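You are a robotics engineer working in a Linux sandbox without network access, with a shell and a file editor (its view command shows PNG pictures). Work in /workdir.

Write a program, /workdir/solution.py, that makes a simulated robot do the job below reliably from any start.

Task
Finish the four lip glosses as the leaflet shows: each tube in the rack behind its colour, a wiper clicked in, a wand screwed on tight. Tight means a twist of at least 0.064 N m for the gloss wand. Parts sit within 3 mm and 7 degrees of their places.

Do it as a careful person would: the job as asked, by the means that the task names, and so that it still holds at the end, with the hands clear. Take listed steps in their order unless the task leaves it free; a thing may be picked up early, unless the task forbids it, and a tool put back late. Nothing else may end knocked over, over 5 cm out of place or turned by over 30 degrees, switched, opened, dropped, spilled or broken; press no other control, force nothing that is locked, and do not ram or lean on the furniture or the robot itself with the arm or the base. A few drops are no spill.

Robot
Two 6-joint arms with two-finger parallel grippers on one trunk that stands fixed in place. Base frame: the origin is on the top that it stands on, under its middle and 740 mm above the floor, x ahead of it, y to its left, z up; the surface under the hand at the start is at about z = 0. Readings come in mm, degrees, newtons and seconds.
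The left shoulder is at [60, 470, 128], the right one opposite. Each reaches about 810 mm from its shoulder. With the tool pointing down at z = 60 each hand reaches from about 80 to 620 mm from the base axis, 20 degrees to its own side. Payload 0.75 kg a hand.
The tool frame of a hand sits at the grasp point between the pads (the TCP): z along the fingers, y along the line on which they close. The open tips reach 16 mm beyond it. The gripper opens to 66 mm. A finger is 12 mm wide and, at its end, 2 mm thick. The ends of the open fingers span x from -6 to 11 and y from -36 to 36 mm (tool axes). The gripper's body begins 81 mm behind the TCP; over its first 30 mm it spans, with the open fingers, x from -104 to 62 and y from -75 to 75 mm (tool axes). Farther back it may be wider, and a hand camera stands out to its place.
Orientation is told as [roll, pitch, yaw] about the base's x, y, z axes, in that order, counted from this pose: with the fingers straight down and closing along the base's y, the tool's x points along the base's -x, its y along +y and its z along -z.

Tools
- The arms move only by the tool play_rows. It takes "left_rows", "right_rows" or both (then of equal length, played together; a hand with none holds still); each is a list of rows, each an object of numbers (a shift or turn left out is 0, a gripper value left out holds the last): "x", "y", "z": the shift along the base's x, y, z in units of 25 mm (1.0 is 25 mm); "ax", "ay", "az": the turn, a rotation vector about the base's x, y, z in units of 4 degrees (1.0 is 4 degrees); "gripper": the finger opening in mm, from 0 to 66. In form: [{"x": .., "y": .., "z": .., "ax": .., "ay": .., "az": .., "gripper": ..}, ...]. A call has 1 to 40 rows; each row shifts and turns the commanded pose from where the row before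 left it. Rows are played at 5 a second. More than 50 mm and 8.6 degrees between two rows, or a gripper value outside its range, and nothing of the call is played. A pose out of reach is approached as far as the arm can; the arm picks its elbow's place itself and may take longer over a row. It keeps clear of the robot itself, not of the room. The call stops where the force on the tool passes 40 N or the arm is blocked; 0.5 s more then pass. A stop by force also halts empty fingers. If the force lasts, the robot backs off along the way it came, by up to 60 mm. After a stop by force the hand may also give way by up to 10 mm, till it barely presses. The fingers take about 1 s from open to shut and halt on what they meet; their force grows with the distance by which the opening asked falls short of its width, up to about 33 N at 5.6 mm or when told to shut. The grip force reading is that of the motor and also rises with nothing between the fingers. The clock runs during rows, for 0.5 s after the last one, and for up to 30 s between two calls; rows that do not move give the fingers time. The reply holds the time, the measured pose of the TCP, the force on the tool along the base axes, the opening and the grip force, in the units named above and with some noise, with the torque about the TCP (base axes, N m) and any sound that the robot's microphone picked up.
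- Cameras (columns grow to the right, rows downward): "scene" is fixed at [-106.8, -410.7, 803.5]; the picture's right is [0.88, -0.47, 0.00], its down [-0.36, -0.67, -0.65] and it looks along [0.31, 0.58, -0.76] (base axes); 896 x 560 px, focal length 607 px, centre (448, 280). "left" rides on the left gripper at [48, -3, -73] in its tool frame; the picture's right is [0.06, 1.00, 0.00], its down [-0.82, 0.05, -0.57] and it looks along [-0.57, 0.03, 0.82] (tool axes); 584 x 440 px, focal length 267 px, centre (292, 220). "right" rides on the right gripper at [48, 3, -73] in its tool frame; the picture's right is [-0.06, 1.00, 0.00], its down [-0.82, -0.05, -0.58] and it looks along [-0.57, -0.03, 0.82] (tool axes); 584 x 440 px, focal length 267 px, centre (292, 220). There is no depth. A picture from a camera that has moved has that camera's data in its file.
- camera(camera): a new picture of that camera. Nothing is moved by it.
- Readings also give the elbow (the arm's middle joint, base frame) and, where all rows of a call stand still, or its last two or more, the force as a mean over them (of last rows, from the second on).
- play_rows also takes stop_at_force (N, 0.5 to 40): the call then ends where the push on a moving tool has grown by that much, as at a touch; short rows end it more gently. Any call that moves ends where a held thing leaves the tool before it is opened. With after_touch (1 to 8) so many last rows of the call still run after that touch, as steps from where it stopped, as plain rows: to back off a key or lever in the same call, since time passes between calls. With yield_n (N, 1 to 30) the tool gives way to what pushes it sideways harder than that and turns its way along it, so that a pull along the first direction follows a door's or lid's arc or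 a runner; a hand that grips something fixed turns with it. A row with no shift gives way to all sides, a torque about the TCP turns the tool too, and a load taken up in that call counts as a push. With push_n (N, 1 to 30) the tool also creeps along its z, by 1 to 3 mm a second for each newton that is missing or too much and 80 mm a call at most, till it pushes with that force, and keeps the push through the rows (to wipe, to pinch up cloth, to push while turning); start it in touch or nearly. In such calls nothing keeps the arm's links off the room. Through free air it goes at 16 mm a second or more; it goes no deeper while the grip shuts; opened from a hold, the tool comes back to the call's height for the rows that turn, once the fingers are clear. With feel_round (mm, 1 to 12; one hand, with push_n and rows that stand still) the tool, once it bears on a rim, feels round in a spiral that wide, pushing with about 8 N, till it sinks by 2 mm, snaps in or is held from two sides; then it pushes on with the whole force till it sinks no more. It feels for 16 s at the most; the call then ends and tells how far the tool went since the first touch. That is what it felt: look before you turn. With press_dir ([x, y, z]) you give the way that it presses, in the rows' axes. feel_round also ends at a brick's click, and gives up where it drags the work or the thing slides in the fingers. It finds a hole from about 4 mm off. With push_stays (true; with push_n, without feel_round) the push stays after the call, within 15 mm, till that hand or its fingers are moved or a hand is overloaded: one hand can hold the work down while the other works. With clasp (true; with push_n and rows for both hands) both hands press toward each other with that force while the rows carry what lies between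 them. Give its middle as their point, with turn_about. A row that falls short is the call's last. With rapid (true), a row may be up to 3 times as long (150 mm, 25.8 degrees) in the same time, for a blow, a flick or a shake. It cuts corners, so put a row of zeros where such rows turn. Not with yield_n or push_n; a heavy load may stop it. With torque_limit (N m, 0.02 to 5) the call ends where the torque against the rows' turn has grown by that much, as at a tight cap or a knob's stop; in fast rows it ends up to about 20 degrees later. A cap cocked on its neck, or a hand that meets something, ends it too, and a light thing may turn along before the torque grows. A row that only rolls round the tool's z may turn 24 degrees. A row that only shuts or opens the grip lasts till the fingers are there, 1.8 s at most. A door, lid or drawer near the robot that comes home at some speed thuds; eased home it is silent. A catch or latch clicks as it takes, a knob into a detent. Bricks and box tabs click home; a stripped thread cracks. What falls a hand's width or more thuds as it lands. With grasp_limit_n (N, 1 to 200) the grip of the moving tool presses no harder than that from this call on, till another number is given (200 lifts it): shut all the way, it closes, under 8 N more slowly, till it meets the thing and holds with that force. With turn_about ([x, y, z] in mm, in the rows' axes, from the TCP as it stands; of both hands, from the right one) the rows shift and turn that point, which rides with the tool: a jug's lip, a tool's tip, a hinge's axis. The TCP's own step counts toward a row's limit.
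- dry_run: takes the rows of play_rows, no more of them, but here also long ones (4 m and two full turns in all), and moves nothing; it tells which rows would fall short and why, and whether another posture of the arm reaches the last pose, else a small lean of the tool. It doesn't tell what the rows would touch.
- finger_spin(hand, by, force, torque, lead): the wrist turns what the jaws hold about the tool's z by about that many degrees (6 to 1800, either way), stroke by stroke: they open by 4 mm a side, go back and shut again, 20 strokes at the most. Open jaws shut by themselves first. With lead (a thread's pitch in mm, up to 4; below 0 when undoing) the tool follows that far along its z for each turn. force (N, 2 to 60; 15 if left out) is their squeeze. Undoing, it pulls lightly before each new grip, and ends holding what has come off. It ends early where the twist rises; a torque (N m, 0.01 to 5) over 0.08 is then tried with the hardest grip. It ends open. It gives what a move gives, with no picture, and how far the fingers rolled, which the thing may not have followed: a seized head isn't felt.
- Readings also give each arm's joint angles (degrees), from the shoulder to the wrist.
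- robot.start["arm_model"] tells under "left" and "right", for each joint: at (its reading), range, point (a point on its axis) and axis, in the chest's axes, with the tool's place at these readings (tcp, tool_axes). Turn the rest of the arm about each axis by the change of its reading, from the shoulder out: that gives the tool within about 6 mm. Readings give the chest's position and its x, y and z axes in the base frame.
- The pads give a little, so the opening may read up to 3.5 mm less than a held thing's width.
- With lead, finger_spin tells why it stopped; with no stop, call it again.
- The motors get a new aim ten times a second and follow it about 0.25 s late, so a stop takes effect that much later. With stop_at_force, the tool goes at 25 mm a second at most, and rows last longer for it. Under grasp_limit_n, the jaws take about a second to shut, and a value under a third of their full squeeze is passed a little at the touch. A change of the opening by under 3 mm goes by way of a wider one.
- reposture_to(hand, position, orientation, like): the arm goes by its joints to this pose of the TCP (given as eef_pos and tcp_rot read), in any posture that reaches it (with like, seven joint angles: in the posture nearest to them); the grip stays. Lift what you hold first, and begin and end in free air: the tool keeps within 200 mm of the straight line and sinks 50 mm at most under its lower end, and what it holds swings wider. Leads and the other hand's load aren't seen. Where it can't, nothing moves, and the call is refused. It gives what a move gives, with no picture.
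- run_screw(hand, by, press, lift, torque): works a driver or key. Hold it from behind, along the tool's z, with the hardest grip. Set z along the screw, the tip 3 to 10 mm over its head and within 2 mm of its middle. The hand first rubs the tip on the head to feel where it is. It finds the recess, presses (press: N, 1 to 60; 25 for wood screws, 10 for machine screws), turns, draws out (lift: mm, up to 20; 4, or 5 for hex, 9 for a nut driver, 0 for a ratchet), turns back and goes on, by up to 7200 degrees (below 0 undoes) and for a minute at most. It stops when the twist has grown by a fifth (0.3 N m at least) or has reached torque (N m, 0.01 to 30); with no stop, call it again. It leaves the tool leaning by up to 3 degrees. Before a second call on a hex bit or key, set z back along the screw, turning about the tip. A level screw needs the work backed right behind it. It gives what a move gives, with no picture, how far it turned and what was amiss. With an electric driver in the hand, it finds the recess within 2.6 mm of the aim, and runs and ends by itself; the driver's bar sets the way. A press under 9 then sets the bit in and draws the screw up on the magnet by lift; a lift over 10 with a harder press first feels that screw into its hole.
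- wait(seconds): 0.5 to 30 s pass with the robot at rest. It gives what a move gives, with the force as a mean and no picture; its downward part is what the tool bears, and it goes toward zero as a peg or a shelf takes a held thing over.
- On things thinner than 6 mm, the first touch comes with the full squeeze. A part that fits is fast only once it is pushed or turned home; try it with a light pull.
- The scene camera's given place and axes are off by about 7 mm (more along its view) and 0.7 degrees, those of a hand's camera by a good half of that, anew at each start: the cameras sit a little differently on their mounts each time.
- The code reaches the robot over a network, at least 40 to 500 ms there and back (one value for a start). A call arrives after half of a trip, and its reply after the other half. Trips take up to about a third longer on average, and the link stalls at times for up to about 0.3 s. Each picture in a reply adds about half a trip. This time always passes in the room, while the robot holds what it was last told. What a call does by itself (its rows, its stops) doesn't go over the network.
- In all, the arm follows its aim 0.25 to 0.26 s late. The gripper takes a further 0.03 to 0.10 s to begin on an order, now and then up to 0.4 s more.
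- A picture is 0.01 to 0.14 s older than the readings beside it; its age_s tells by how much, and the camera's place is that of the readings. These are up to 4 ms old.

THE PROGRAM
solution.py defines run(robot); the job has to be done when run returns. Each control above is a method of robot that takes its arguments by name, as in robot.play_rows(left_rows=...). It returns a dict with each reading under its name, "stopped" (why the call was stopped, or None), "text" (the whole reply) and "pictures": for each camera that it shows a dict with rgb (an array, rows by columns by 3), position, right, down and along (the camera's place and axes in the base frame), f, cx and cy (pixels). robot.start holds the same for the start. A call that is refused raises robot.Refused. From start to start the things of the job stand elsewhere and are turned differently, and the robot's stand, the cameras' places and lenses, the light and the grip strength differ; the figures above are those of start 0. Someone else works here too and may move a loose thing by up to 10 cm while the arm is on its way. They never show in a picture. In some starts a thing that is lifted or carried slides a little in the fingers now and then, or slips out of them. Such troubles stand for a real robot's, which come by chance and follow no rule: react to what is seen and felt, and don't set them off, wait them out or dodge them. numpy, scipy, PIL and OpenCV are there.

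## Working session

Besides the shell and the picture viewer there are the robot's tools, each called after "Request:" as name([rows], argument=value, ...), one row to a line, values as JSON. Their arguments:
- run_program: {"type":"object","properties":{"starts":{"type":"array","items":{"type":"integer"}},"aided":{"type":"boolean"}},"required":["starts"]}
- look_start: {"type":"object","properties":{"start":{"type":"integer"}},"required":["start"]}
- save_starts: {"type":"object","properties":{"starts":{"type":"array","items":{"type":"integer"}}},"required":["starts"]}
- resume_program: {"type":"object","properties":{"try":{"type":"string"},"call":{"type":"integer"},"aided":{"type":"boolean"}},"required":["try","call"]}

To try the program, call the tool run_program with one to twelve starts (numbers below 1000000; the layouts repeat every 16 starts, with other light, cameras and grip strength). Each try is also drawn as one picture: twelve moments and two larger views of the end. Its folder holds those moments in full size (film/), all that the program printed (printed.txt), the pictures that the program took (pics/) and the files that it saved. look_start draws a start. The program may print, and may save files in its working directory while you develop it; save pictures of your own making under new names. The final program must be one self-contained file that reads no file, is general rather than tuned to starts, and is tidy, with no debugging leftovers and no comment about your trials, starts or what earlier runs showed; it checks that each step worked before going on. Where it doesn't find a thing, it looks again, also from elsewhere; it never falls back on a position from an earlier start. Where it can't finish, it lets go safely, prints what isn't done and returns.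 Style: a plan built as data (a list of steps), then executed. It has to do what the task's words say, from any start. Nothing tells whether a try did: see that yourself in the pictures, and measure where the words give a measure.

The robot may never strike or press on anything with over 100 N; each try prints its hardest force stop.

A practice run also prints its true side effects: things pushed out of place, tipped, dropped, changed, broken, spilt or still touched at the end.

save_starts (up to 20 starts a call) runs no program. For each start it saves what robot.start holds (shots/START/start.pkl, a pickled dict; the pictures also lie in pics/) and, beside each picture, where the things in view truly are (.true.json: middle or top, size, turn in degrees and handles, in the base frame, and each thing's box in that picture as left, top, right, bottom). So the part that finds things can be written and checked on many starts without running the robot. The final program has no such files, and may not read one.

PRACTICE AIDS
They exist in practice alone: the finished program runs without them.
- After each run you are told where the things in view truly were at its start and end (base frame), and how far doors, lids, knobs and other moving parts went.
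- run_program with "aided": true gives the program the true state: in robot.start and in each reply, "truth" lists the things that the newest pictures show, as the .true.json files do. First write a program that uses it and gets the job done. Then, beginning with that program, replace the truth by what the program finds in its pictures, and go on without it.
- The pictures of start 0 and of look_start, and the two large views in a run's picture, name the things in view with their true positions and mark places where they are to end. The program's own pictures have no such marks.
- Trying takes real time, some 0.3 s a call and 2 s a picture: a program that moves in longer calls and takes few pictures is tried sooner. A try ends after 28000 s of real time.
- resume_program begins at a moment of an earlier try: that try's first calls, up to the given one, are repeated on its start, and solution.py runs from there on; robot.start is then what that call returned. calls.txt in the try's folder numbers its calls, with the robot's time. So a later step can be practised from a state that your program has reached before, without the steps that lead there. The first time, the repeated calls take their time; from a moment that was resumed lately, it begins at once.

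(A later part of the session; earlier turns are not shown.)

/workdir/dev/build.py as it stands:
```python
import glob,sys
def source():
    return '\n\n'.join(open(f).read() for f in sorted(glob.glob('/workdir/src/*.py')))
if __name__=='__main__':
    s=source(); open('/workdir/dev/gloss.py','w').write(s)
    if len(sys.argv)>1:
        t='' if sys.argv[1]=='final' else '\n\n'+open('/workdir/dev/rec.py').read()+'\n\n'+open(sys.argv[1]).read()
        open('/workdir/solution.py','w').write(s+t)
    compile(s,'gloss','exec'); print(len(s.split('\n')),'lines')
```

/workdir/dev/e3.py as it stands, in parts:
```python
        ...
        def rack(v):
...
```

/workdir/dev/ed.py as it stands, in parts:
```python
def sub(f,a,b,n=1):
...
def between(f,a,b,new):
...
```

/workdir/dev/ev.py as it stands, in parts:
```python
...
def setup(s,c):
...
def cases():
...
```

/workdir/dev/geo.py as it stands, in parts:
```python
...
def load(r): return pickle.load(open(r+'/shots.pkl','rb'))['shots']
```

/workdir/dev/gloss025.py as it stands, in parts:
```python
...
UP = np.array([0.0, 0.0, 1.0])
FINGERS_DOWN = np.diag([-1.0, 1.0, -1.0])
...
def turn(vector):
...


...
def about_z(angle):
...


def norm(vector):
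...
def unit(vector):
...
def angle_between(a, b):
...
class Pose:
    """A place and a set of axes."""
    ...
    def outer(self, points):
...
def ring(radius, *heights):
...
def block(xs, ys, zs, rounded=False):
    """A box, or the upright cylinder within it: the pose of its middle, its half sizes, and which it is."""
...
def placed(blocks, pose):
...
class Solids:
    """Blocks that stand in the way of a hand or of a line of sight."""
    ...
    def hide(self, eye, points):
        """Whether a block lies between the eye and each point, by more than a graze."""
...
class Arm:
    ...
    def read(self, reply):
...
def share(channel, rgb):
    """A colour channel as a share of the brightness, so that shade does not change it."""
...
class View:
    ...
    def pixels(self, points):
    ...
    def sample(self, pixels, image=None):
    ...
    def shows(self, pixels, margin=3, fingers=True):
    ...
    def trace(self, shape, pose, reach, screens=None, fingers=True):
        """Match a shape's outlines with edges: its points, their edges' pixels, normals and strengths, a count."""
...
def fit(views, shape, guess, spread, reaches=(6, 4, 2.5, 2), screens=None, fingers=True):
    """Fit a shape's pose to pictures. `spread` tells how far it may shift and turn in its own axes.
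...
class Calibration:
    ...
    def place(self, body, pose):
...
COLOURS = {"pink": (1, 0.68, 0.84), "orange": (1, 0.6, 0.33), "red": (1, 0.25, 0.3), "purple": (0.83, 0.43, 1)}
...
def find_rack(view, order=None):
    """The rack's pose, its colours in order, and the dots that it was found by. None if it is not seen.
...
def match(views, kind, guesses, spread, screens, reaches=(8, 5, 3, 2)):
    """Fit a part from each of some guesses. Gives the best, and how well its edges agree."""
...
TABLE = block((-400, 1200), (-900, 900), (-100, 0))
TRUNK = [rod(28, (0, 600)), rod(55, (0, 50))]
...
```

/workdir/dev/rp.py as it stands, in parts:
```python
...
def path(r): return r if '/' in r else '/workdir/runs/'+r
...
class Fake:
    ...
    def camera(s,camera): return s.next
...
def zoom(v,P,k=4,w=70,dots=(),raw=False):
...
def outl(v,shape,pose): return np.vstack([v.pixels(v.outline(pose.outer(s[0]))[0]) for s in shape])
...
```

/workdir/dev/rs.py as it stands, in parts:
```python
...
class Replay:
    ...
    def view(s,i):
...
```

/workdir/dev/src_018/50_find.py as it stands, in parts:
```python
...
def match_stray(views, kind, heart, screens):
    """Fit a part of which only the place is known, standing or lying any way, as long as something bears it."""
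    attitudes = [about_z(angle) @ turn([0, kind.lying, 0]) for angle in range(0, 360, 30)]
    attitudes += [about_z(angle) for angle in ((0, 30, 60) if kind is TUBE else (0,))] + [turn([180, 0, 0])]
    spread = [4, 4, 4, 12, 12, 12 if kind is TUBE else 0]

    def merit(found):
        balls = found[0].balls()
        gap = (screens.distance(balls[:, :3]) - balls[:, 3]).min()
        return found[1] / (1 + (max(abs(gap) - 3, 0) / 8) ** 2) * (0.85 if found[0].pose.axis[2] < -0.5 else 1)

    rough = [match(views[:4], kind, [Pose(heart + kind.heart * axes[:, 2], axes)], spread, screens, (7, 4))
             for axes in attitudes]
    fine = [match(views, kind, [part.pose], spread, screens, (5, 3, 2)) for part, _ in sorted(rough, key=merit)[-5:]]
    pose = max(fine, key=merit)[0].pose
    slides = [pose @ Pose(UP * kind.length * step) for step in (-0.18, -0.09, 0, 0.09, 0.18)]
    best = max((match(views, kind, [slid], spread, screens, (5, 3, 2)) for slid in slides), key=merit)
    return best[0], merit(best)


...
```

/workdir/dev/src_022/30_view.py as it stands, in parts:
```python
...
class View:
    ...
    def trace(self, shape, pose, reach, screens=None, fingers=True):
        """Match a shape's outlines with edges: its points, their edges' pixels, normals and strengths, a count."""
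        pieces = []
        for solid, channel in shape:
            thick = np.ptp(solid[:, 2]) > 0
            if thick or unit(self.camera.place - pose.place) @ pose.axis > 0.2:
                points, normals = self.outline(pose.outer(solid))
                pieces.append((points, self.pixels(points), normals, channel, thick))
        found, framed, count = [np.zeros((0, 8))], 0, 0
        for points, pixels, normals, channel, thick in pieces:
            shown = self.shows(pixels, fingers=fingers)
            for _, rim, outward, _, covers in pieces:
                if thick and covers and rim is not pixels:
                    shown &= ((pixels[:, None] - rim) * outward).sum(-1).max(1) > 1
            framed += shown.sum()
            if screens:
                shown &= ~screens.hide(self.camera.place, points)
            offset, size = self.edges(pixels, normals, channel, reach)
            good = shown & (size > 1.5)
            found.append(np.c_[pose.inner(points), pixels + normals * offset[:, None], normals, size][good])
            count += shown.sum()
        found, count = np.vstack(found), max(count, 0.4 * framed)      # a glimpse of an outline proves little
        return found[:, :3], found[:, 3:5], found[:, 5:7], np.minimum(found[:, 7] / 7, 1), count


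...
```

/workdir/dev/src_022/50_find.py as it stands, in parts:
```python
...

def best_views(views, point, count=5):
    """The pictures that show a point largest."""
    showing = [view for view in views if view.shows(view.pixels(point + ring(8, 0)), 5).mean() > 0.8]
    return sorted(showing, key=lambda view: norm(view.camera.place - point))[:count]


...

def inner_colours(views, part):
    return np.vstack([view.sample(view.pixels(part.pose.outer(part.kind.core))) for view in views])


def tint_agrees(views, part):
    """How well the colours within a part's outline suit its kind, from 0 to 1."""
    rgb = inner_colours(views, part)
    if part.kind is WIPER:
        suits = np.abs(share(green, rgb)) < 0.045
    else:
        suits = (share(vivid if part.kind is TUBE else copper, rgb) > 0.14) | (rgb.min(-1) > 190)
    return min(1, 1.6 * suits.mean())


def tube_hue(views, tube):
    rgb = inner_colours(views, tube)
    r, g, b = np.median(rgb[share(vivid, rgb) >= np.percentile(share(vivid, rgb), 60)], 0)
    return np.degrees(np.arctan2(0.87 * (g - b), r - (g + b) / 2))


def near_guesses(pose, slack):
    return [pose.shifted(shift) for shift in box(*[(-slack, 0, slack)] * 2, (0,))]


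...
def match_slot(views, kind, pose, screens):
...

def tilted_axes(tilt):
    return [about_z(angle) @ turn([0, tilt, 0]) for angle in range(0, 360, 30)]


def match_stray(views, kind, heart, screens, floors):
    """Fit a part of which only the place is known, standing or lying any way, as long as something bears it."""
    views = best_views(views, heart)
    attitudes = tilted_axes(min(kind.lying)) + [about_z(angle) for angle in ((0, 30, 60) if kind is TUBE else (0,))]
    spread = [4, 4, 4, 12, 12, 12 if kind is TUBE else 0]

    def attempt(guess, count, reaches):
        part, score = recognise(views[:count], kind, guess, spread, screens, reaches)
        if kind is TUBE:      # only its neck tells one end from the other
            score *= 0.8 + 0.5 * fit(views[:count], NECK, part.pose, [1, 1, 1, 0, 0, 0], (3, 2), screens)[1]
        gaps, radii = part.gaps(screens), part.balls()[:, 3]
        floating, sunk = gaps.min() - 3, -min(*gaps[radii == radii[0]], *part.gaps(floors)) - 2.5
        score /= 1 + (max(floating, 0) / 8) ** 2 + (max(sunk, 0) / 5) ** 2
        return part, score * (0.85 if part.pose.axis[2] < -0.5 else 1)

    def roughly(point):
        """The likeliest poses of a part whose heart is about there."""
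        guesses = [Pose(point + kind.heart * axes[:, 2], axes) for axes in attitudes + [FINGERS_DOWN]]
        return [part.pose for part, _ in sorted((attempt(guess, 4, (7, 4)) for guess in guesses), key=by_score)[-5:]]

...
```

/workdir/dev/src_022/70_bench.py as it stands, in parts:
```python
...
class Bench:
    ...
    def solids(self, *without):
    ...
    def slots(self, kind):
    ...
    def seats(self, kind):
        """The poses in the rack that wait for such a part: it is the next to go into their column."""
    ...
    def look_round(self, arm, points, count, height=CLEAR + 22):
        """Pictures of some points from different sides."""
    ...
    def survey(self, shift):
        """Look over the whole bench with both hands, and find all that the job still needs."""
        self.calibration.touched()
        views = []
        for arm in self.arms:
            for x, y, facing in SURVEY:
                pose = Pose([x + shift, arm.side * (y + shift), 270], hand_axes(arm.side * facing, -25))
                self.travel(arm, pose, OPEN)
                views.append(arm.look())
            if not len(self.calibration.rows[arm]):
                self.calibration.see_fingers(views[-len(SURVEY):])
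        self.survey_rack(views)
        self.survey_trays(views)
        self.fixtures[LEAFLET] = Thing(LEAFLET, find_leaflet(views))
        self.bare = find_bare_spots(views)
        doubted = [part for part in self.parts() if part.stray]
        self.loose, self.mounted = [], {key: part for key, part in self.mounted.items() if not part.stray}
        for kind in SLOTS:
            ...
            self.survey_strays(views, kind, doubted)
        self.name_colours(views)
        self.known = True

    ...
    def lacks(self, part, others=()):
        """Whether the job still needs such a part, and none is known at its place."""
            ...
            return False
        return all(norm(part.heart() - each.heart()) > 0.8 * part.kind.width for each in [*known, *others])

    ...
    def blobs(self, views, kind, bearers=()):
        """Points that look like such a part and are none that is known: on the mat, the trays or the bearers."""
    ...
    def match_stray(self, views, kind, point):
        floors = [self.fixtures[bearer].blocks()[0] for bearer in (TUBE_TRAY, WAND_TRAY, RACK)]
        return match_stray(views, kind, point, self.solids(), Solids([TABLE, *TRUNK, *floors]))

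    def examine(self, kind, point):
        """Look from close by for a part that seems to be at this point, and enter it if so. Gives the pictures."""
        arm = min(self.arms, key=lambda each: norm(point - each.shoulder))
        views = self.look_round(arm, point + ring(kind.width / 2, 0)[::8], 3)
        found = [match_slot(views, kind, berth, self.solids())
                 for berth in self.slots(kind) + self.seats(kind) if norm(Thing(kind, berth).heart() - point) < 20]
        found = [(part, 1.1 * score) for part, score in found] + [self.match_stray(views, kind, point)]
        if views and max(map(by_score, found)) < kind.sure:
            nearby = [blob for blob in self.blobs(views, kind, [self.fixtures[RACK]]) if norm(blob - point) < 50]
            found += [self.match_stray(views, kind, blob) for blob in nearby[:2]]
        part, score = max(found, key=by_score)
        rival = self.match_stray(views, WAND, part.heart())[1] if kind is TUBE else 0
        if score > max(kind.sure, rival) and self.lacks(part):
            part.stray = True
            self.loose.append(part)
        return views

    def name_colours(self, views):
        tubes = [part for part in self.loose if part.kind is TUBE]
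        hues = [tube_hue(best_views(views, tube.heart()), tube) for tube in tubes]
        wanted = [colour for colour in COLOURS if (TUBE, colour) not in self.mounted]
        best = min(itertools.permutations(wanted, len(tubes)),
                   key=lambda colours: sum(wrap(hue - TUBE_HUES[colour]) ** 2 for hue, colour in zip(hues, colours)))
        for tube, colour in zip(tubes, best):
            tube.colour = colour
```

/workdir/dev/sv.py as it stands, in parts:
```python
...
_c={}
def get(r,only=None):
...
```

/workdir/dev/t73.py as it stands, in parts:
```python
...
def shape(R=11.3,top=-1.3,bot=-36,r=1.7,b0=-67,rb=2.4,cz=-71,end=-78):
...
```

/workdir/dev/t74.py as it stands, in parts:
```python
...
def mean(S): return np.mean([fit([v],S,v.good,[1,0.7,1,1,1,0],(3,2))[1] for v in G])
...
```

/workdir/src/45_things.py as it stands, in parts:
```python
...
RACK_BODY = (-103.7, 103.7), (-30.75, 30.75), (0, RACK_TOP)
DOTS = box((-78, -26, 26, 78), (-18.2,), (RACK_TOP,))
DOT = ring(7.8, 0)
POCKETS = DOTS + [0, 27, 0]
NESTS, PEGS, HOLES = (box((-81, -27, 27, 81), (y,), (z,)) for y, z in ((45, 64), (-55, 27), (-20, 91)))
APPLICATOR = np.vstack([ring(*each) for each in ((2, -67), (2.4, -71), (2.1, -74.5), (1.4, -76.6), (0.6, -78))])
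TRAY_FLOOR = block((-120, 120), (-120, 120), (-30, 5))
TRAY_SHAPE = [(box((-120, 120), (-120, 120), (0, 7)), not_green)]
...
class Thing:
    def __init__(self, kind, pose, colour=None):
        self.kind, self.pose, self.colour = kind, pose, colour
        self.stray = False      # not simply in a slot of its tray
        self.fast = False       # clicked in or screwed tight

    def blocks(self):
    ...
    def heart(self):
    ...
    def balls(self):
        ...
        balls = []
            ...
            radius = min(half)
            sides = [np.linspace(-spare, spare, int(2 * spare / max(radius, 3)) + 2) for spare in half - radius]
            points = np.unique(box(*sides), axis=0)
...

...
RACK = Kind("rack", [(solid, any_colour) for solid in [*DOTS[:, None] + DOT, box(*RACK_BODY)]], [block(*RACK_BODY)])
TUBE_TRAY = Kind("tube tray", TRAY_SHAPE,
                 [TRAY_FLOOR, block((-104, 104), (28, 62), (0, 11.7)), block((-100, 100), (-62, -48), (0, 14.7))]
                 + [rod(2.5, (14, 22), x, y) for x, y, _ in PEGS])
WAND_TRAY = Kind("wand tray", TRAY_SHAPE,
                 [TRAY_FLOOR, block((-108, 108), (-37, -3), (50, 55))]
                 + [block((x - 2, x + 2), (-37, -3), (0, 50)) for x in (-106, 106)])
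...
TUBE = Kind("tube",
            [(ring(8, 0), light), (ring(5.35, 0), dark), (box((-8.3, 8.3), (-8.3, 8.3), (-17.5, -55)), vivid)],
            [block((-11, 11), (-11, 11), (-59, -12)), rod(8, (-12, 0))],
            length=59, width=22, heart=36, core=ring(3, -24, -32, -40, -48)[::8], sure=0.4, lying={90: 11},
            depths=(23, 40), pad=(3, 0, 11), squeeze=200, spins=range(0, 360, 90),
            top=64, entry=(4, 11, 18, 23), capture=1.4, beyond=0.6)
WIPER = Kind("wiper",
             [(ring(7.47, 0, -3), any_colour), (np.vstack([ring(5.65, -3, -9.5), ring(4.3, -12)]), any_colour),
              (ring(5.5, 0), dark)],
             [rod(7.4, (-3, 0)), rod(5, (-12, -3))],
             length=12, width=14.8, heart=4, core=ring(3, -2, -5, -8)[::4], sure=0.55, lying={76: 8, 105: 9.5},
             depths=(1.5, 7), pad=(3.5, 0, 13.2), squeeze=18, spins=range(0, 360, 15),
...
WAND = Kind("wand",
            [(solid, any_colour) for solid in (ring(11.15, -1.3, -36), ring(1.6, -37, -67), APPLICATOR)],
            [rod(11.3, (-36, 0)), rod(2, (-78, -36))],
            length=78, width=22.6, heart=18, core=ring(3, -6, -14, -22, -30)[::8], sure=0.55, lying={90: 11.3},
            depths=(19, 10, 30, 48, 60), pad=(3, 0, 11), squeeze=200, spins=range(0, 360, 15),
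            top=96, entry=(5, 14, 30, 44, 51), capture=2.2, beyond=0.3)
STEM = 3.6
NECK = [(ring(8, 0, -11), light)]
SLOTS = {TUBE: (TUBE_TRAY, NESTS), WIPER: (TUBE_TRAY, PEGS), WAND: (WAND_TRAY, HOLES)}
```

```bash
cd /workdir/dev; export OMP_NUM_THREADS=1; python - <<'EOF'
from ed import *
# rack with pockets
sub('45_things.py','''POCKETS = DOTS + [0, 27, 0]
''','''POCKETS = DOTS + [0, 27, 0]
RACK_WALLS = [block(RACK_BODY[0], ys, RACK_BODY[2]) for ys in ((-30.75, -3.5), (21, 30.75))]
RACK_WALLS += [block(np.clip([x - 13.5, x + 13.5], *RACK_BODY[0]), *RACK_BODY[1:]) for x in range(-104, 105, 52)]
''')
sub('45_things.py','''        self.stray = False ''','''        self.tints = None       # the colours that were seen within it
        self.stray = False ''')
sub('50_find.py','''def best_views(views, point, count=5):
    """The pictures that show a point largest."""
    showing = [view for view in views if view.shows(view.pixels(point + ring(8, 0)), 5).mean() > 0.8]
    return sorted(showing, key=lambda view: norm(view.camera.place - point))[:count]
''','''def best_views(views, point, screens=None):
    """The pictures that show a point largest. Those in which the screens hide it serve only for lack of others."""
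    points = point + ring(8, 0)
    framed = [view for view in views if view.shows(view.pixels(points), 5).mean() > 0.8]
    plain = [view for view in framed if screens and screens.hide(view.camera.place, points).mean() < 0.6]
    return sorted(plain or framed, key=lambda view: norm(view.camera.place - point))[:5]
''')
between('50_find.py','def inner_colours','def near_guesses','''def tint_agrees(views, part):
    """How well the colours within a part's outline suit its kind, from 0 to 1. The part keeps them."""
    rgb = part.tints = np.vstack([view.sample(view.pixels(part.pose.outer(part.kind.core))) for view in views])
    if part.kind is WIPER:
        suits = np.abs(share(green, rgb)) < 0.045
    else:
        suits = (share(vivid if part.kind is TUBE else copper, rgb) > 0.14) | (rgb.min(-1) > 190)
    return min(1, 1.6 * suits.mean())


def tube_hue(tube):
    strengths = share(vivid, tube.tints)
    r, g, b = np.median(tube.tints[strengths >= np.percentile(strengths, 60)], 0)
    return np.degrees(np.arctan2(0.87 * (g - b), r - (g + b) / 2))


''')
sub('50_find.py','''def tilted_axes(tilt):
    return [about_z(angle) @ turn([0, tilt, 0]) for angle in range(0, 360, 30)]
''','''def tilted_axes(tilt, step=30):
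    return [about_z(angle) @ turn([0, tilt, 0]) for angle in range(0, 360, step)]
''')
sub('50_find.py','''    views = best_views(views, heart)
    attitudes = tilted_axes(min(kind.lying)) + [about_z(angle) for angle in ((0, 30, 60) if kind is TUBE else (0,))]
''','''    views = best_views(views, heart, screens)
    attitudes = tilted_axes(min(kind.lying)) + tilted_axes(48, 45) + tilted_axes(132, 45)
    attitudes += [about_z(angle) @ end for angle in ((0, 30, 60) if kind is TUBE else (0,)) for end in UPRIGHT]
''')
sub('50_find.py',"for axes in attitudes + [FINGERS_DOWN]]","for axes in attitudes]")
sub('50_find.py',"for end in UPRIGHT]","\n                  for end in (np.eye(3), FINGERS_DOWN)]")
sub('50_find.py',"else (0,)) \n","else (0,))\n")
sub('70_bench.py','''        floors = [self.fixtures[bearer].blocks()[0] for bearer in (TUBE_TRAY, WAND_TRAY, RACK)]
        return match_stray(views, kind, point, self.solids(), Solids([TABLE, *TRUNK, *floors]))
''','''        rack = self.fixtures[RACK]
        firm = [TABLE, *TRUNK, *placed(RACK_WALLS, rack.pose)]
        floors = [self.fixtures[tray].blocks()[0] for tray in (TUBE_TRAY, WAND_TRAY)]
        return match_stray(views, kind, point, Solids(firm + self.blocks(rack)), Solids(firm + floors))
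''')
sub('70_bench.py',"> 0.8 * part.kind.width for each in [*known, *others])","> 0.7 * min(part.kind.width, each.kind.width)\n                   for each in [*known, *others])")
sub('70_bench.py','''    def name_colours(self, views):''','''    def name_colours(self):''')
sub('70_bench.py','''        hues = [tube_hue(best_views(views, tube.heart()), tube) for tube in tubes]''','''        hues = list(map(tube_hue, tubes))''')
sub('70_bench.py',"self.name_colours(views)","self.name_colours()")
EOF
python build.py; cat > /tmp/a.py <<'EOF'
import sys; sys.path.insert(0,'/workdir/dev'); sys.argv=['','gloss']
from ev import *
for j,(s,c) in enumerate(cases()):
    if c['kind']!='tube': continue
    B,V,kind,true=setup(s,c)
    if not true or true[0]>25: continue
    p,sc=B.match_stray(V,kind,c['point']); S=B.solids()
    mid=Pose(p.heart()); fl=Pose(p.heart(),p.pose.axes@turn([0,180,0]))@Pose([0,0,36.25])
    row=[]
    for pose in (p.pose,fl):
        q,s1=fit(V,TUBE.shape,pose,[4,4,4,12,12,12],(5,3,2),S)
        e=norm(q.outer([0,0,-29.5])-true[1])
        row.append('e%4.1f t%3.0f body %.2f neck %.2f any %.2f'%(e,angle_between(q.axis,UP),s1,fit(V,NECK,q,[1,1,1,0,0,0],(3,2),S)[1],fit(V,[(NECK[0][0],any_colour)],q,[1,1,1,0,0,0],(3,2),S)[1]))
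    print(j,c['run'][-3:],true[2],'%.2f'%sc,' | '.join(row),flush=True)
EOF
timeout 500 python /tmp/a.py
```

```text
2000 lines
16 108 90 0.71 e 2.0 t 89 body 0.65 neck 0.41 any 0.38 | e11.9 t 91 body 0.56 neck 0.14 any 0.19
32 109 90 0.59 e13.6 t 89 body 0.63 neck 0.12 any 0.13 | e 1.3 t 87 body 0.56 neck 0.41 any 0.58
33 109 90 0.60 e12.0 t 87 body 0.65 neck 0.19 any 0.17 | e 2.5 t 90 body 0.57 neck 0.42 any 0.51
34 109 180 0.34 e 7.7 t179 body 0.59 neck 0.06 any 0.25 | e11.4 t  1 body 0.39 neck 0.20 any 0.35
36 109 180 0.35 e 6.8 t179 body 0.64 neck 0.09 any 0.34 | e11.5 t  1 body 0.39 neck 0.18 any 0.34
42 109 180 0.33 e 4.9 t180 body 0.63 neck 0.10 any 0.23 | e 3.3 t  1 body 0.30 neck 0.12 any 0.49
43 109 180 0.35 e 2.7 t179 body 0.63 neck 0.14 any 0.33 | e 8.9 t  1 body 0.39 neck 0.14 any 0.35
44 109 90 0.60 e 2.9 t 85 body 0.60 neck 0.36 any 0.52 | e12.2 t 89 body 0.56 neck 0.16 any 0.26
51 110 90 0.64 e 3.0 t 86 body 0.62 neck 0.43 any 0.52 | e12.3 t 92 body 0.67 neck 0.18 any 0.33
53 110 90 0.61 e 1.2 t 89 body 0.59 neck 0.41 any 0.53 | e13.1 t 91 body 0.44 neck 0.12 any 0.12
54 110 90 0.64 e 3.5 t 85 body 0.63 neck 0.29 any 0.53 | e10.9 t 92 body 0.66 neck 0.10 any 0.16
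63 111 90 0.58 e 1.2 t 86 body 0.63 neck 0.24 any 0.49 | e12.3 t 91 body 0.59 neck 0.20 any 0.19
64 111 90 0.78 e 2.7 t 87 body 0.73 neck 0.49 any 0.55 | e11.0 t 91 body 0.62 neck 0.13 any 0.25
78 113 120 0.65 e 4.5 t119 body 0.63 neck 0.30 any 0.39 | e14.3 t 60 body 0.49 neck 0.16 any 0.22
83 113 120 0.64 e 2.8 t116 body 0.71 neck 0.20 any 0.29 | e13.2 t 65 body 0.52 neck 0.13 any 0.26
84 113 90 0.72 e 4.0 t 91 body 0.73 neck 0.38 any 0.49 | e13.0 t 89 body 0.61 neck 0.10 any 0.22
93 114 51 0.31 e27.8 t160 body 0.49 neck 0.00 any 0.00 | e17.1 t 11 body 0.25 neck 0.13 any 0.20
94 114 51 0.61 e 1.3 t 52 body 0.55 neck 0.60 any 0.62 | e12.2 t128 body 0.63 neck 0.02 any 0.01
97 114 51 0.59 e 2.2 t 48 body 0.57 neck 0.45 any 0.60 | e12.3 t130 body 0.56 neck 0.00 any 0.03
107 117 90 0.61 e 1.9 t 88 body 0.61 neck 0.40 any 0.50 | e12.2 t 91 body 0.62 neck 0.06 any 0.13
```

```bash
cd /workdir/dev; export OMP_NUM_THREADS=1; python - <<'EOF'
from ed import *
sub('45_things.py',"NECK = [(ring(8, 0, -11), light)]","NECK = [(ring(8, 0, -11), any_colour)]")
sub('50_find.py',"score *= 0.8 + 0.5 * fit(","score *= 0.6 + 0.8 * fit(")
between('70_bench.py','    def examine(self, kind, point):','    def name_colours','''    def examine(self, kind, point):
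        """Look from close by for a part that seems to be about this point, and enter it if so. Gives the pictures."""
        views = []
        for _ in range(2):
            arm = min(self.arms, key=lambda each: norm(point - each.shoulder))
            views += self.look_round(arm, point + ring(kind.width / 2, 0)[::8], 3)
            part, score = self.best_match(views, kind, point)
            if score < 0.5 * kind.sure or len(best_views(views, part.heart(), self.solids())) > 2:
                break
            point = part.heart()
        rival = self.match_stray(views, WAND, part.heart())[1] if kind is TUBE else 0
        if score > max(kind.sure, rival) and self.lacks(part):
            part.stray = True
            self.loose.append(part)
        return views

    def best_match(self, views, kind, point):
        found = [match_slot(views, kind, berth, self.solids())
                 for berth in self.slots(kind) + self.seats(kind) if norm(Thing(kind, berth).heart() - point) < 20]
        found = [(part, 1.1 * score) for part, score in found] + [self.match_stray(views, kind, point)]
        if views and max(map(by_score, found)) < kind.sure + 0.05:
            nearby = [blob for blob in self.blobs(views, kind, [self.fixtures[RACK]]) if norm(blob - point) < 50]
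            found += [self.match_stray(views, kind, blob) for blob in nearby[:2]]
        return max(found, key=by_score)

''')
EOF
python build.py; (timeout 560 python ev.py gloss 0/2 > /tmp/e0.txt 2>&1 & timeout 560 python ev.py gloss 1/2 > /tmp/e1.txt 2>&1; wait); sort -n /tmp/e0.txt /tmp/e1.txt > /tmp/new.txt; wc -l /tmp/new.txt; grep -c ' ok ' /tmp/new.txt; grep -v ' ok \| none ' /tmp/new.txt; grep tube /tmp/new.txt | grep  ' ok \| none '
```

```text
2008 lines
153 /tmp/new.txt
118
 14 108:151 tube FALSE ['0.00', '0.45', '0.48', 'rival 0.42'] 5s
 22 109:206 wand MISS tilt 0 at 13 ['0.37', '0.34', '0.30'] 8s
 23 109:214 wand MISS tilt 91 at 18 ['0.39', '0.39'] 4s
 24 109:220 wand MISS tilt 0 at 20 ['0.47', '0.31', '0.32'] 10s
 27 109:410 wand MISS tilt 0 at 17 ['0.45', '0.45', '0.19'] 9s
 29 109:424 wand MISS tilt 0 at 20 ['0.51', '0.51', '0.25'] 7s
 30 109:430 wand MISS tilt 0 at 19 ['0.48', '0.48', '0.26'] 7s
 31 109:436 wand MISS tilt 0 at 21 ['0.48', '0.49', '0.26'] 9s
 34 109:875 tube MISS tilt 180 at 7 ['0.32', '0.08', '0.32', 'rival 0.09'] 5s
 36 109:891 tube MISS tilt 180 at 7 ['0.31', '0.08', '0.33', 'rival 0.32'] 8s
 39 109:913 wand MISS tilt 0 at 17 ['0.49', '0.49', '0.19'] 7s
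 40 109:919 wand MISS tilt 0 at 19 ['0.47', '0.47', '0.28'] 8s
 42 109:972 tube MISS tilt 180 at 5 ['0.30', '0.09', '0.30', 'rival 0.18'] 7s
 43 109:1047 tube MISS tilt 180 at 15 ['0.32', '0.08', '0.33', 'rival 0.34'] 10s
 48 109:1653 wand MISS tilt 0 at 20 ['0.48', '0.48', '0.48'] 8s
 54 110:290 tube MISS tilt 90 at 4 ['0.68', 'rival 0.00'] 3s
 56 110:422 wiper BAD err [-1.6  1.6 -0.5] tilt 70/180 ['0.59', '0.04', '0.62'] 3s
 62 111:186 tube FALSE ['0.00', '0.61', 'rival 0.34'] 4s
 89 113:993 wand MISS tilt 91 at 56 ['0.09', '0.07', '0.07'] 2s
125 119:493 wand BAD err [ 40.9 -13.4  -0.8] tilt 90/90 ['0.80'] 1s
 16 108:193 tube ok  err [-1.6 -1.6  0.8] tilt 88/90 ['0.71', 'rival 0.38'] 2s
 26 109:402 tube ok  err [0.4 0.  1. ] tilt 89/90 ['0.02', '0.62', '0.62', 'rival 0.52'] 8s
 32 109:468 tube ok  err [ 0.4 -1.2  1. ] tilt 87/90 ['0.61', 'rival 0.37'] 3s
 33 109:499 tube ok  err [1.4 0.8 2.5] tilt 88/90 ['0.59', 'rival 0.42'] 3s
 35 109:883 tube none ['0.03', 'rival 0.03'] 1s
 37 109:899 tube none ['0.14', '0.04', '0.04', 'rival 0.20'] 5s
 41 109:965 tube none ['0.04', 'rival 0.30'] 4s
 44 109:1181 tube ok  err [ 1.5 -2.4  1.4] tilt 89/90 ['0.62', 'rival 0.40'] 3s
 50 110:212 tube none ['0.01', '0.01', '0.02', 'rival 0.12'] 4s
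 51 110:220 tube ok  err [0.9 2.  1.7] tilt 87/90 ['0.65', 'rival 0.00'] 2s
 53 110:261 tube ok  err [ 0.9 -0.4  0.9] tilt 88/90 ['0.62', 'rival 0.00'] 3s
 63 111:227 tube ok  err [ 0.9 -0.8  1.4] tilt 86/90 ['0.62', 'rival 0.40'] 4s
 64 111:259 tube ok  err [-2.6 -0.3  0.9] tilt 87/90 ['0.78', 'rival 0.41'] 3s
 77 113:125 tube ok  err [-0.8  0.8  5.2] tilt 119/120 ['0.02', '0.45', '0.02', 'rival 0.39'] 6s
 78 113:132 tube ok  err [-2.2 -1.4  3.8] tilt 120/120 ['0.62', 'rival 0.39'] 4s
 79 113:138 tube ok  err [-1.4  0.2  0.5] tilt 119/120 ['0.02', '0.11', '0.52', 'rival 0.43'] 6s
 83 113:197 tube ok  err [-1.  -1.   2.5] tilt 118/120 ['0.61', 'rival 0.39'] 4s
 84 113:367 tube ok  err [1.1 1.1 3.6] tilt 91/90 ['0.73', 'rival 0.33'] 3s
 93 114:133 tube ok  err [ 0.4 -1.5  0.8] tilt 53/51 ['0.23', '0.58', '0.01', 'rival 0.47'] 7s
 94 114:141 tube ok  err [ 0.2 -0.1  1.5] tilt 48/51 ['0.61', 'rival 0.46'] 4s
 95 114:147 tube none ['0.01', 'rival 0.04'] 1s
 97 114:195 tube ok  err [-0.5 -1.4  1.9] tilt 49/51 ['0.62', 'rival 0.47'] 5s
 98 114:203 tube none ['0.02', 'rival 0.04'] 1s
100 114:775 tube none ['0.02', 'rival 0.03'] 1s
105 117:132 tube ok  err [ 2.7 -0.8  1.3] tilt 99/99 ['0.05', '0.65', '0.64', 'rival 0.38'] 7s
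107 117:171 tube ok  err [-1.2  1.3  0.8] tilt 88/90 ['0.62', 'rival 0.35'] 3s
```

```bash
cd /workdir/dev; export OMP_NUM_THREADS=1; python - <<'EOF'
from ed import *
sub('70_bench.py',"len(best_views(views, part.heart(), self.solids())) > 2:","norm(part.heart() - point) < 15:")
EOF
python build.py; cat > /tmp/a.py <<'EOF'
import sys; sys.path.insert(0,'/workdir/dev'); sys.argv=['','gloss']
from ev import *
from rp import zoom,outl
ims=[]
for j,(s,c) in enumerate(cases()):
    if j not in (14,62,56,34): continue
    B,V,kind,true=setup(s,c); p,sc=B.best_match(V,kind,c['point']); print(j,c['point'],p.pose.place,p.pose.axis,sc,[(t['centre'],t.get('tilt')) for t in V[0].truth if kind.name in t['name'] and norm(np.array(t['centre'])-p.heart())<50], tint_agrees(V,p))
    for v in V: ims.append(zoom(v,p.heart(),2 if kind is TUBE else 4,80 if kind is TUBE else 40,[(outl(v,kind.shape,p.pose),(0,255,255))]))
cv2.imwrite('/tmp/s.png',np.vstack([np.hstack(ims[i:i+6]) for i in range(0,len(ims),6)])[...,::-1])
EOF
timeout 500 python /tmp/a.py
```

```text
2008 lines
14 [175.2 -13.1  31.5] [165.86  80.51   9.72] [ 0.02  1.   -0.06] 0.44715563256775853 [([167.0, 51.0, 11.0], 90)] 0.9666666666666667
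34 [ 60.5 119.2  34.8] [ 62.   118.65  -6.76] [ 0.01  0.01 -1.  ] 0.3195985087888567 [([63.0, 121.0, 30.0], 180)] 1
56 [214.4  12.6  35.2] [210.21   8.29  34.52] [-0.94 -0.03  0.34] 0.6177637100235395 [([218.0, 10.0, 33.0], 180)] 1
62 [347.4 190.9   9.9] [390.37 108.23  10.58] [ 0.22 -0.97 -0.02] 0.6116394824809066 [([393.0, 134.0, 11.0], 90)] 1
```

View /tmp/s.png

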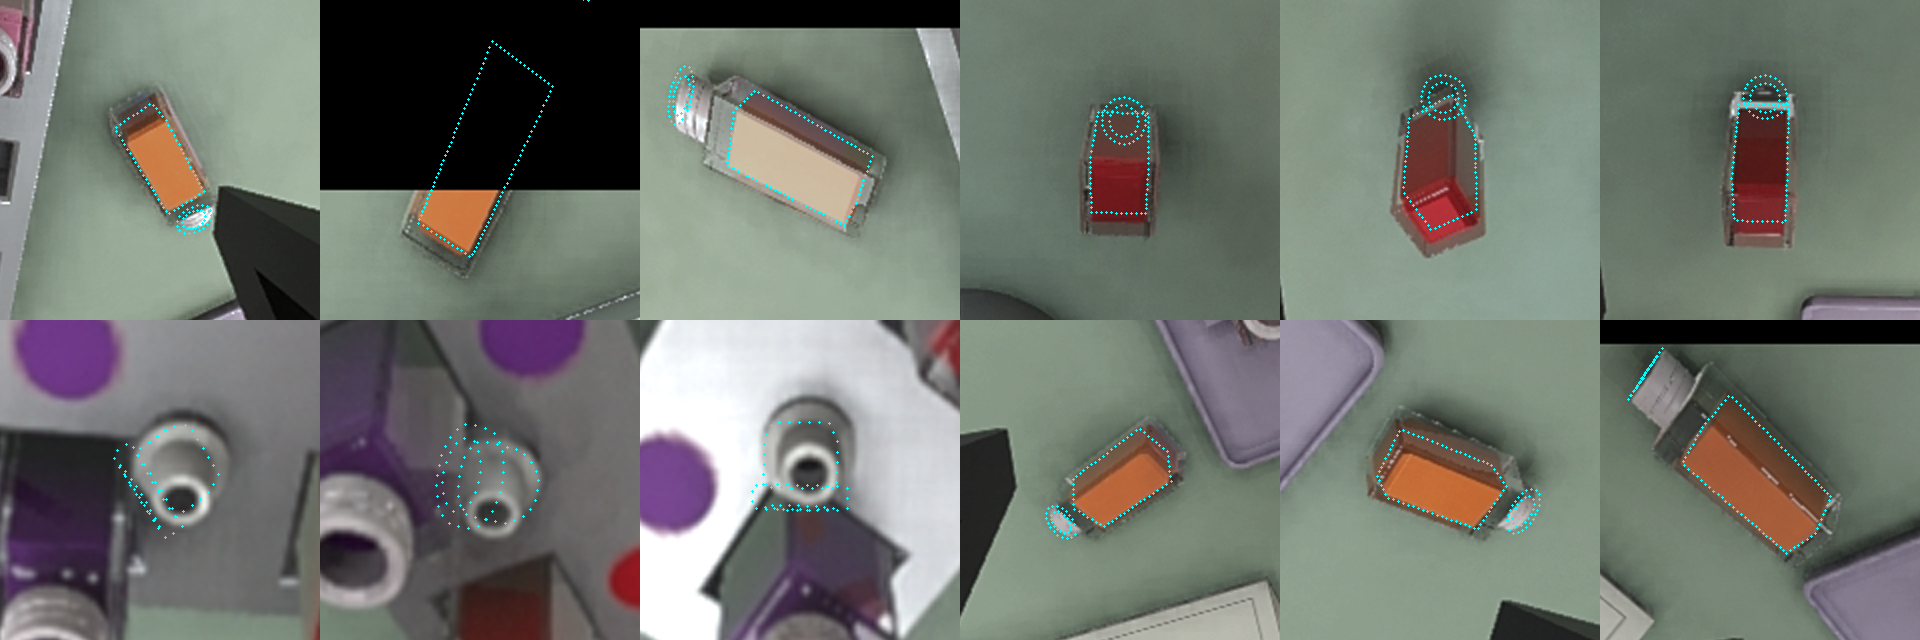

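```bash
cd /workdir/dev; export OMP_NUM_THREADS=1; python - <<'EOF'
from ed import *
sub('45_things.py',"int(2 * spare / max(radius, 3)) + 2)","2 * int(spare / max(radius, 3)) + 3)")
sub('45_things.py',"              (ring(5.5, 0), dark)],","              (ring(5.5, 0), dark), (ring(2.7, -12), dark)],")
sub('30_view.py','''            thick = np.ptp(solid[:, 2]) > 0
            if thick or unit(self.camera.place - pose.place) @ pose.axis > 0.2:''','''            thick, face = np.ptp(solid[:, 2]) > 0, pose.axis * (-1 if solid[0, 2] < 0 else 1)
            if thick or unit(self.camera.place - pose.place) @ face > 0.2:''')
EOF
python build.py; cat > /tmp/a.py <<'EOF'
import sys; sys.path.insert(0,'/workdir/dev'); sys.argv=['','gloss']
from ev import *
from rp import zoom,outl
ims=[]
for j,(s,c) in enumerate(cases()):
    if j not in (56,57): continue
    B,V,kind,true=setup(s,c); p,sc=B.best_match(V,kind,c['point']); print(j,c['point'],p.pose.place,p.pose.axis,sc)
    for r in (2.3,2.5,2.7,2.9,3.1): print(r,fit(V,WIPER.shape[:3]+[(ring(r,-12),dark)],Pose(true[1]-6*UP,FINGERS_DOWN),[3,3,2,2,2,0])[1])
    for v in V: ims.append(zoom(v,p.heart(),4,40,[(outl(v,kind.shape,p.pose),(0,255,255))]))
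cv2.imwrite('/tmp/s.png',np.vstack([np.hstack(ims[i:i+6]) for i in range(0,len(ims),6)])[...,::-1])
EOF
timeout 500 python /tmp/a.py
```

```text
2008 lines
56 [214.4  12.6  35.2] [216.71   7.19  27.07] [-0.01 -0.   -1.  ] 0.7417482728785213
2.3 0.786020556856465
2.5 0.8393280574960801
2.7 0.8523484125856842
2.9 0.8163451785333246
3.1 0.7627400005027022
57 [221.7  16.   34.4] [228.35  15.39  27.09] [ 0.02 -0.01 -1.  ] 0.7274607715886049
2.3 0.7525995676773235
2.5 0.8054742746055993
2.7 0.8442457237543243
2.9 0.8179358687086236
3.1 0.7577613954661322
```

View /tmp/s.png

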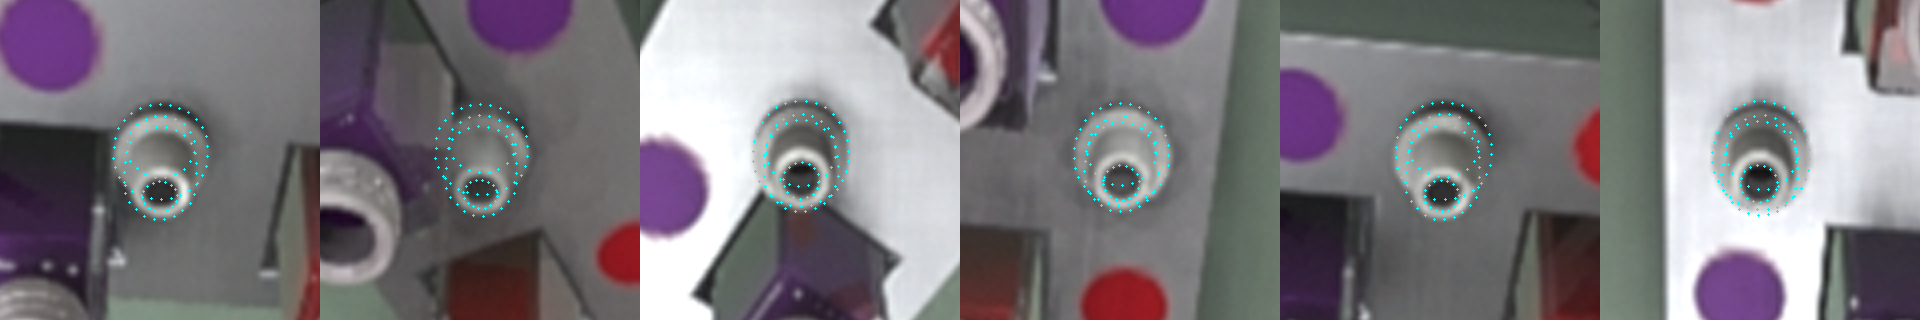

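```bash
cd /workdir/dev; export OMP_NUM_THREADS=1; cat > t80.py <<'EOF'
from sv import *
import re
for r in sys.argv[1:]:
    L=open(path(r)+'/trace.txt').read().split('\n'); S=[int(m[1]) for l in L if (m:=re.match(r' *(\d+) +\d+ +survey +-?\d',l))][:5]
    D=load(r); C=[i for i,(n,k,d) in enumerate(D['log']) if n=='camera']; only=set()
    for s in S: only|=set([i for i in C if i>=s][:24 if s==0 else 16])
    del D; _c.clear() if False else None
    import sv; sv._c.clear(); V,D=get(r,only); out=[]
    for i in sorted(only):
        v=V[i]; f=find_rack(v,list(COLOURS)); T=[t for t in v.truth if 'rack' in t['name']]
        if not f: continue
        e=norm(f[0].place[:2]-T[0]['centre'][:2]) if T else 999; p,sc=fit([v],RACK.shape,f[0],[3,3,8,1,1,1.5])
        print(r[-3:],i,len(f[2]),'%.0f %.2f %.1f'%(e,sc,p.place[2]),flush=True)
    del V,D
EOF
(timeout 550 python t80.py 025_start108 025_start110 025_start111 025_start112 025_start113 025_start119 020_start66 > /tmp/e0.txt &  timeout 550 python t80.py 025_start114 025_start117 025_start132 025_start135 025_start148 024_start100 024_start116 /tmp/cut/025_start109  > /tmp/e1.txt 2>&1; wait); cat /tmp/e0.txt /tmp/e1.txt > /tmp/rk.txt; wc -l /tmp/rk.txt; tail -3 /tmp/e1.txt; echo far; awk '$4>32' /tmp/rk.txt; echo low; awk '$3==4 && $5<0.5' /tmp/rk.txt; for n in 2 3 4; do awk -v n=$n '$3==n{a++; if($5>0.5)b++}END{print n,a,b}' /tmp/rk.txt; done
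```

```text
578 /tmp/rk.txt
    L=open(path(r)+'/trace.txt').read().split('\n'); S=[int(m[1]) for l in L if (m:=re.match(r' *(\d+) +\d+ +survey +-?\d',l))][:5]
      ~~~~^^^^^^^^^^^^^^^^^^^^^^
FileNotFoundError: [Errno 2] No such file or directory: '/tmp/cut/025_start109/trace.txt'
far
110 4 2 45 0.75 -20.7
110 8 2 33 0.79 -22.0
110 16 2 36 0.75 -2.2
110 405 2 235 0.38 -1.3
110 807 2 235 0.36 -1.7
111 10 3 53 0.54 -8.0
113 21 2 43 0.50 -4.4
113 31 2 45 0.55 -8.5
119 14 3 34 0.65 15.3
t66 2 3 35 0.69 7.3
t66 4 3 36 0.76 11.6
t66 14 2 34 0.48 -6.8
114 2 3 33 0.82 10.1
114 4 3 33 0.65 6.9
114 14 2 33 0.78 20.1
114 33 2 39 0.89 8.9
114 126 2 271 0.24 0.6
114 130 2 280 0.34 0.4
114 240 2 281 0.25 -8.4
132 25 2 203 0.22 -1.3
135 4 2 44 0.57 4.8
135 8 2 34 0.78 18.2
135 14 2 41 0.48 8.6
116 25 2 205 0.22 0.0
Traceback (most recent call last):
  File "/workdir/dev/t80.py", line 4, in <module>
    L=open(path(r)+'/trace.txt').read().split('\n'); S=[int(m[1]) for l in L if (m:=re.match(r' *(\d+) +\d+ +survey +-?\d',l))][:5]
FileNotFoundError: [Errno 2] No such file or directory: '/tmp/cut/025_start109/trace.txt'
low
110 12 4 26 0.42 -6.7
2 145 133
3 133 131
4 295 294
```

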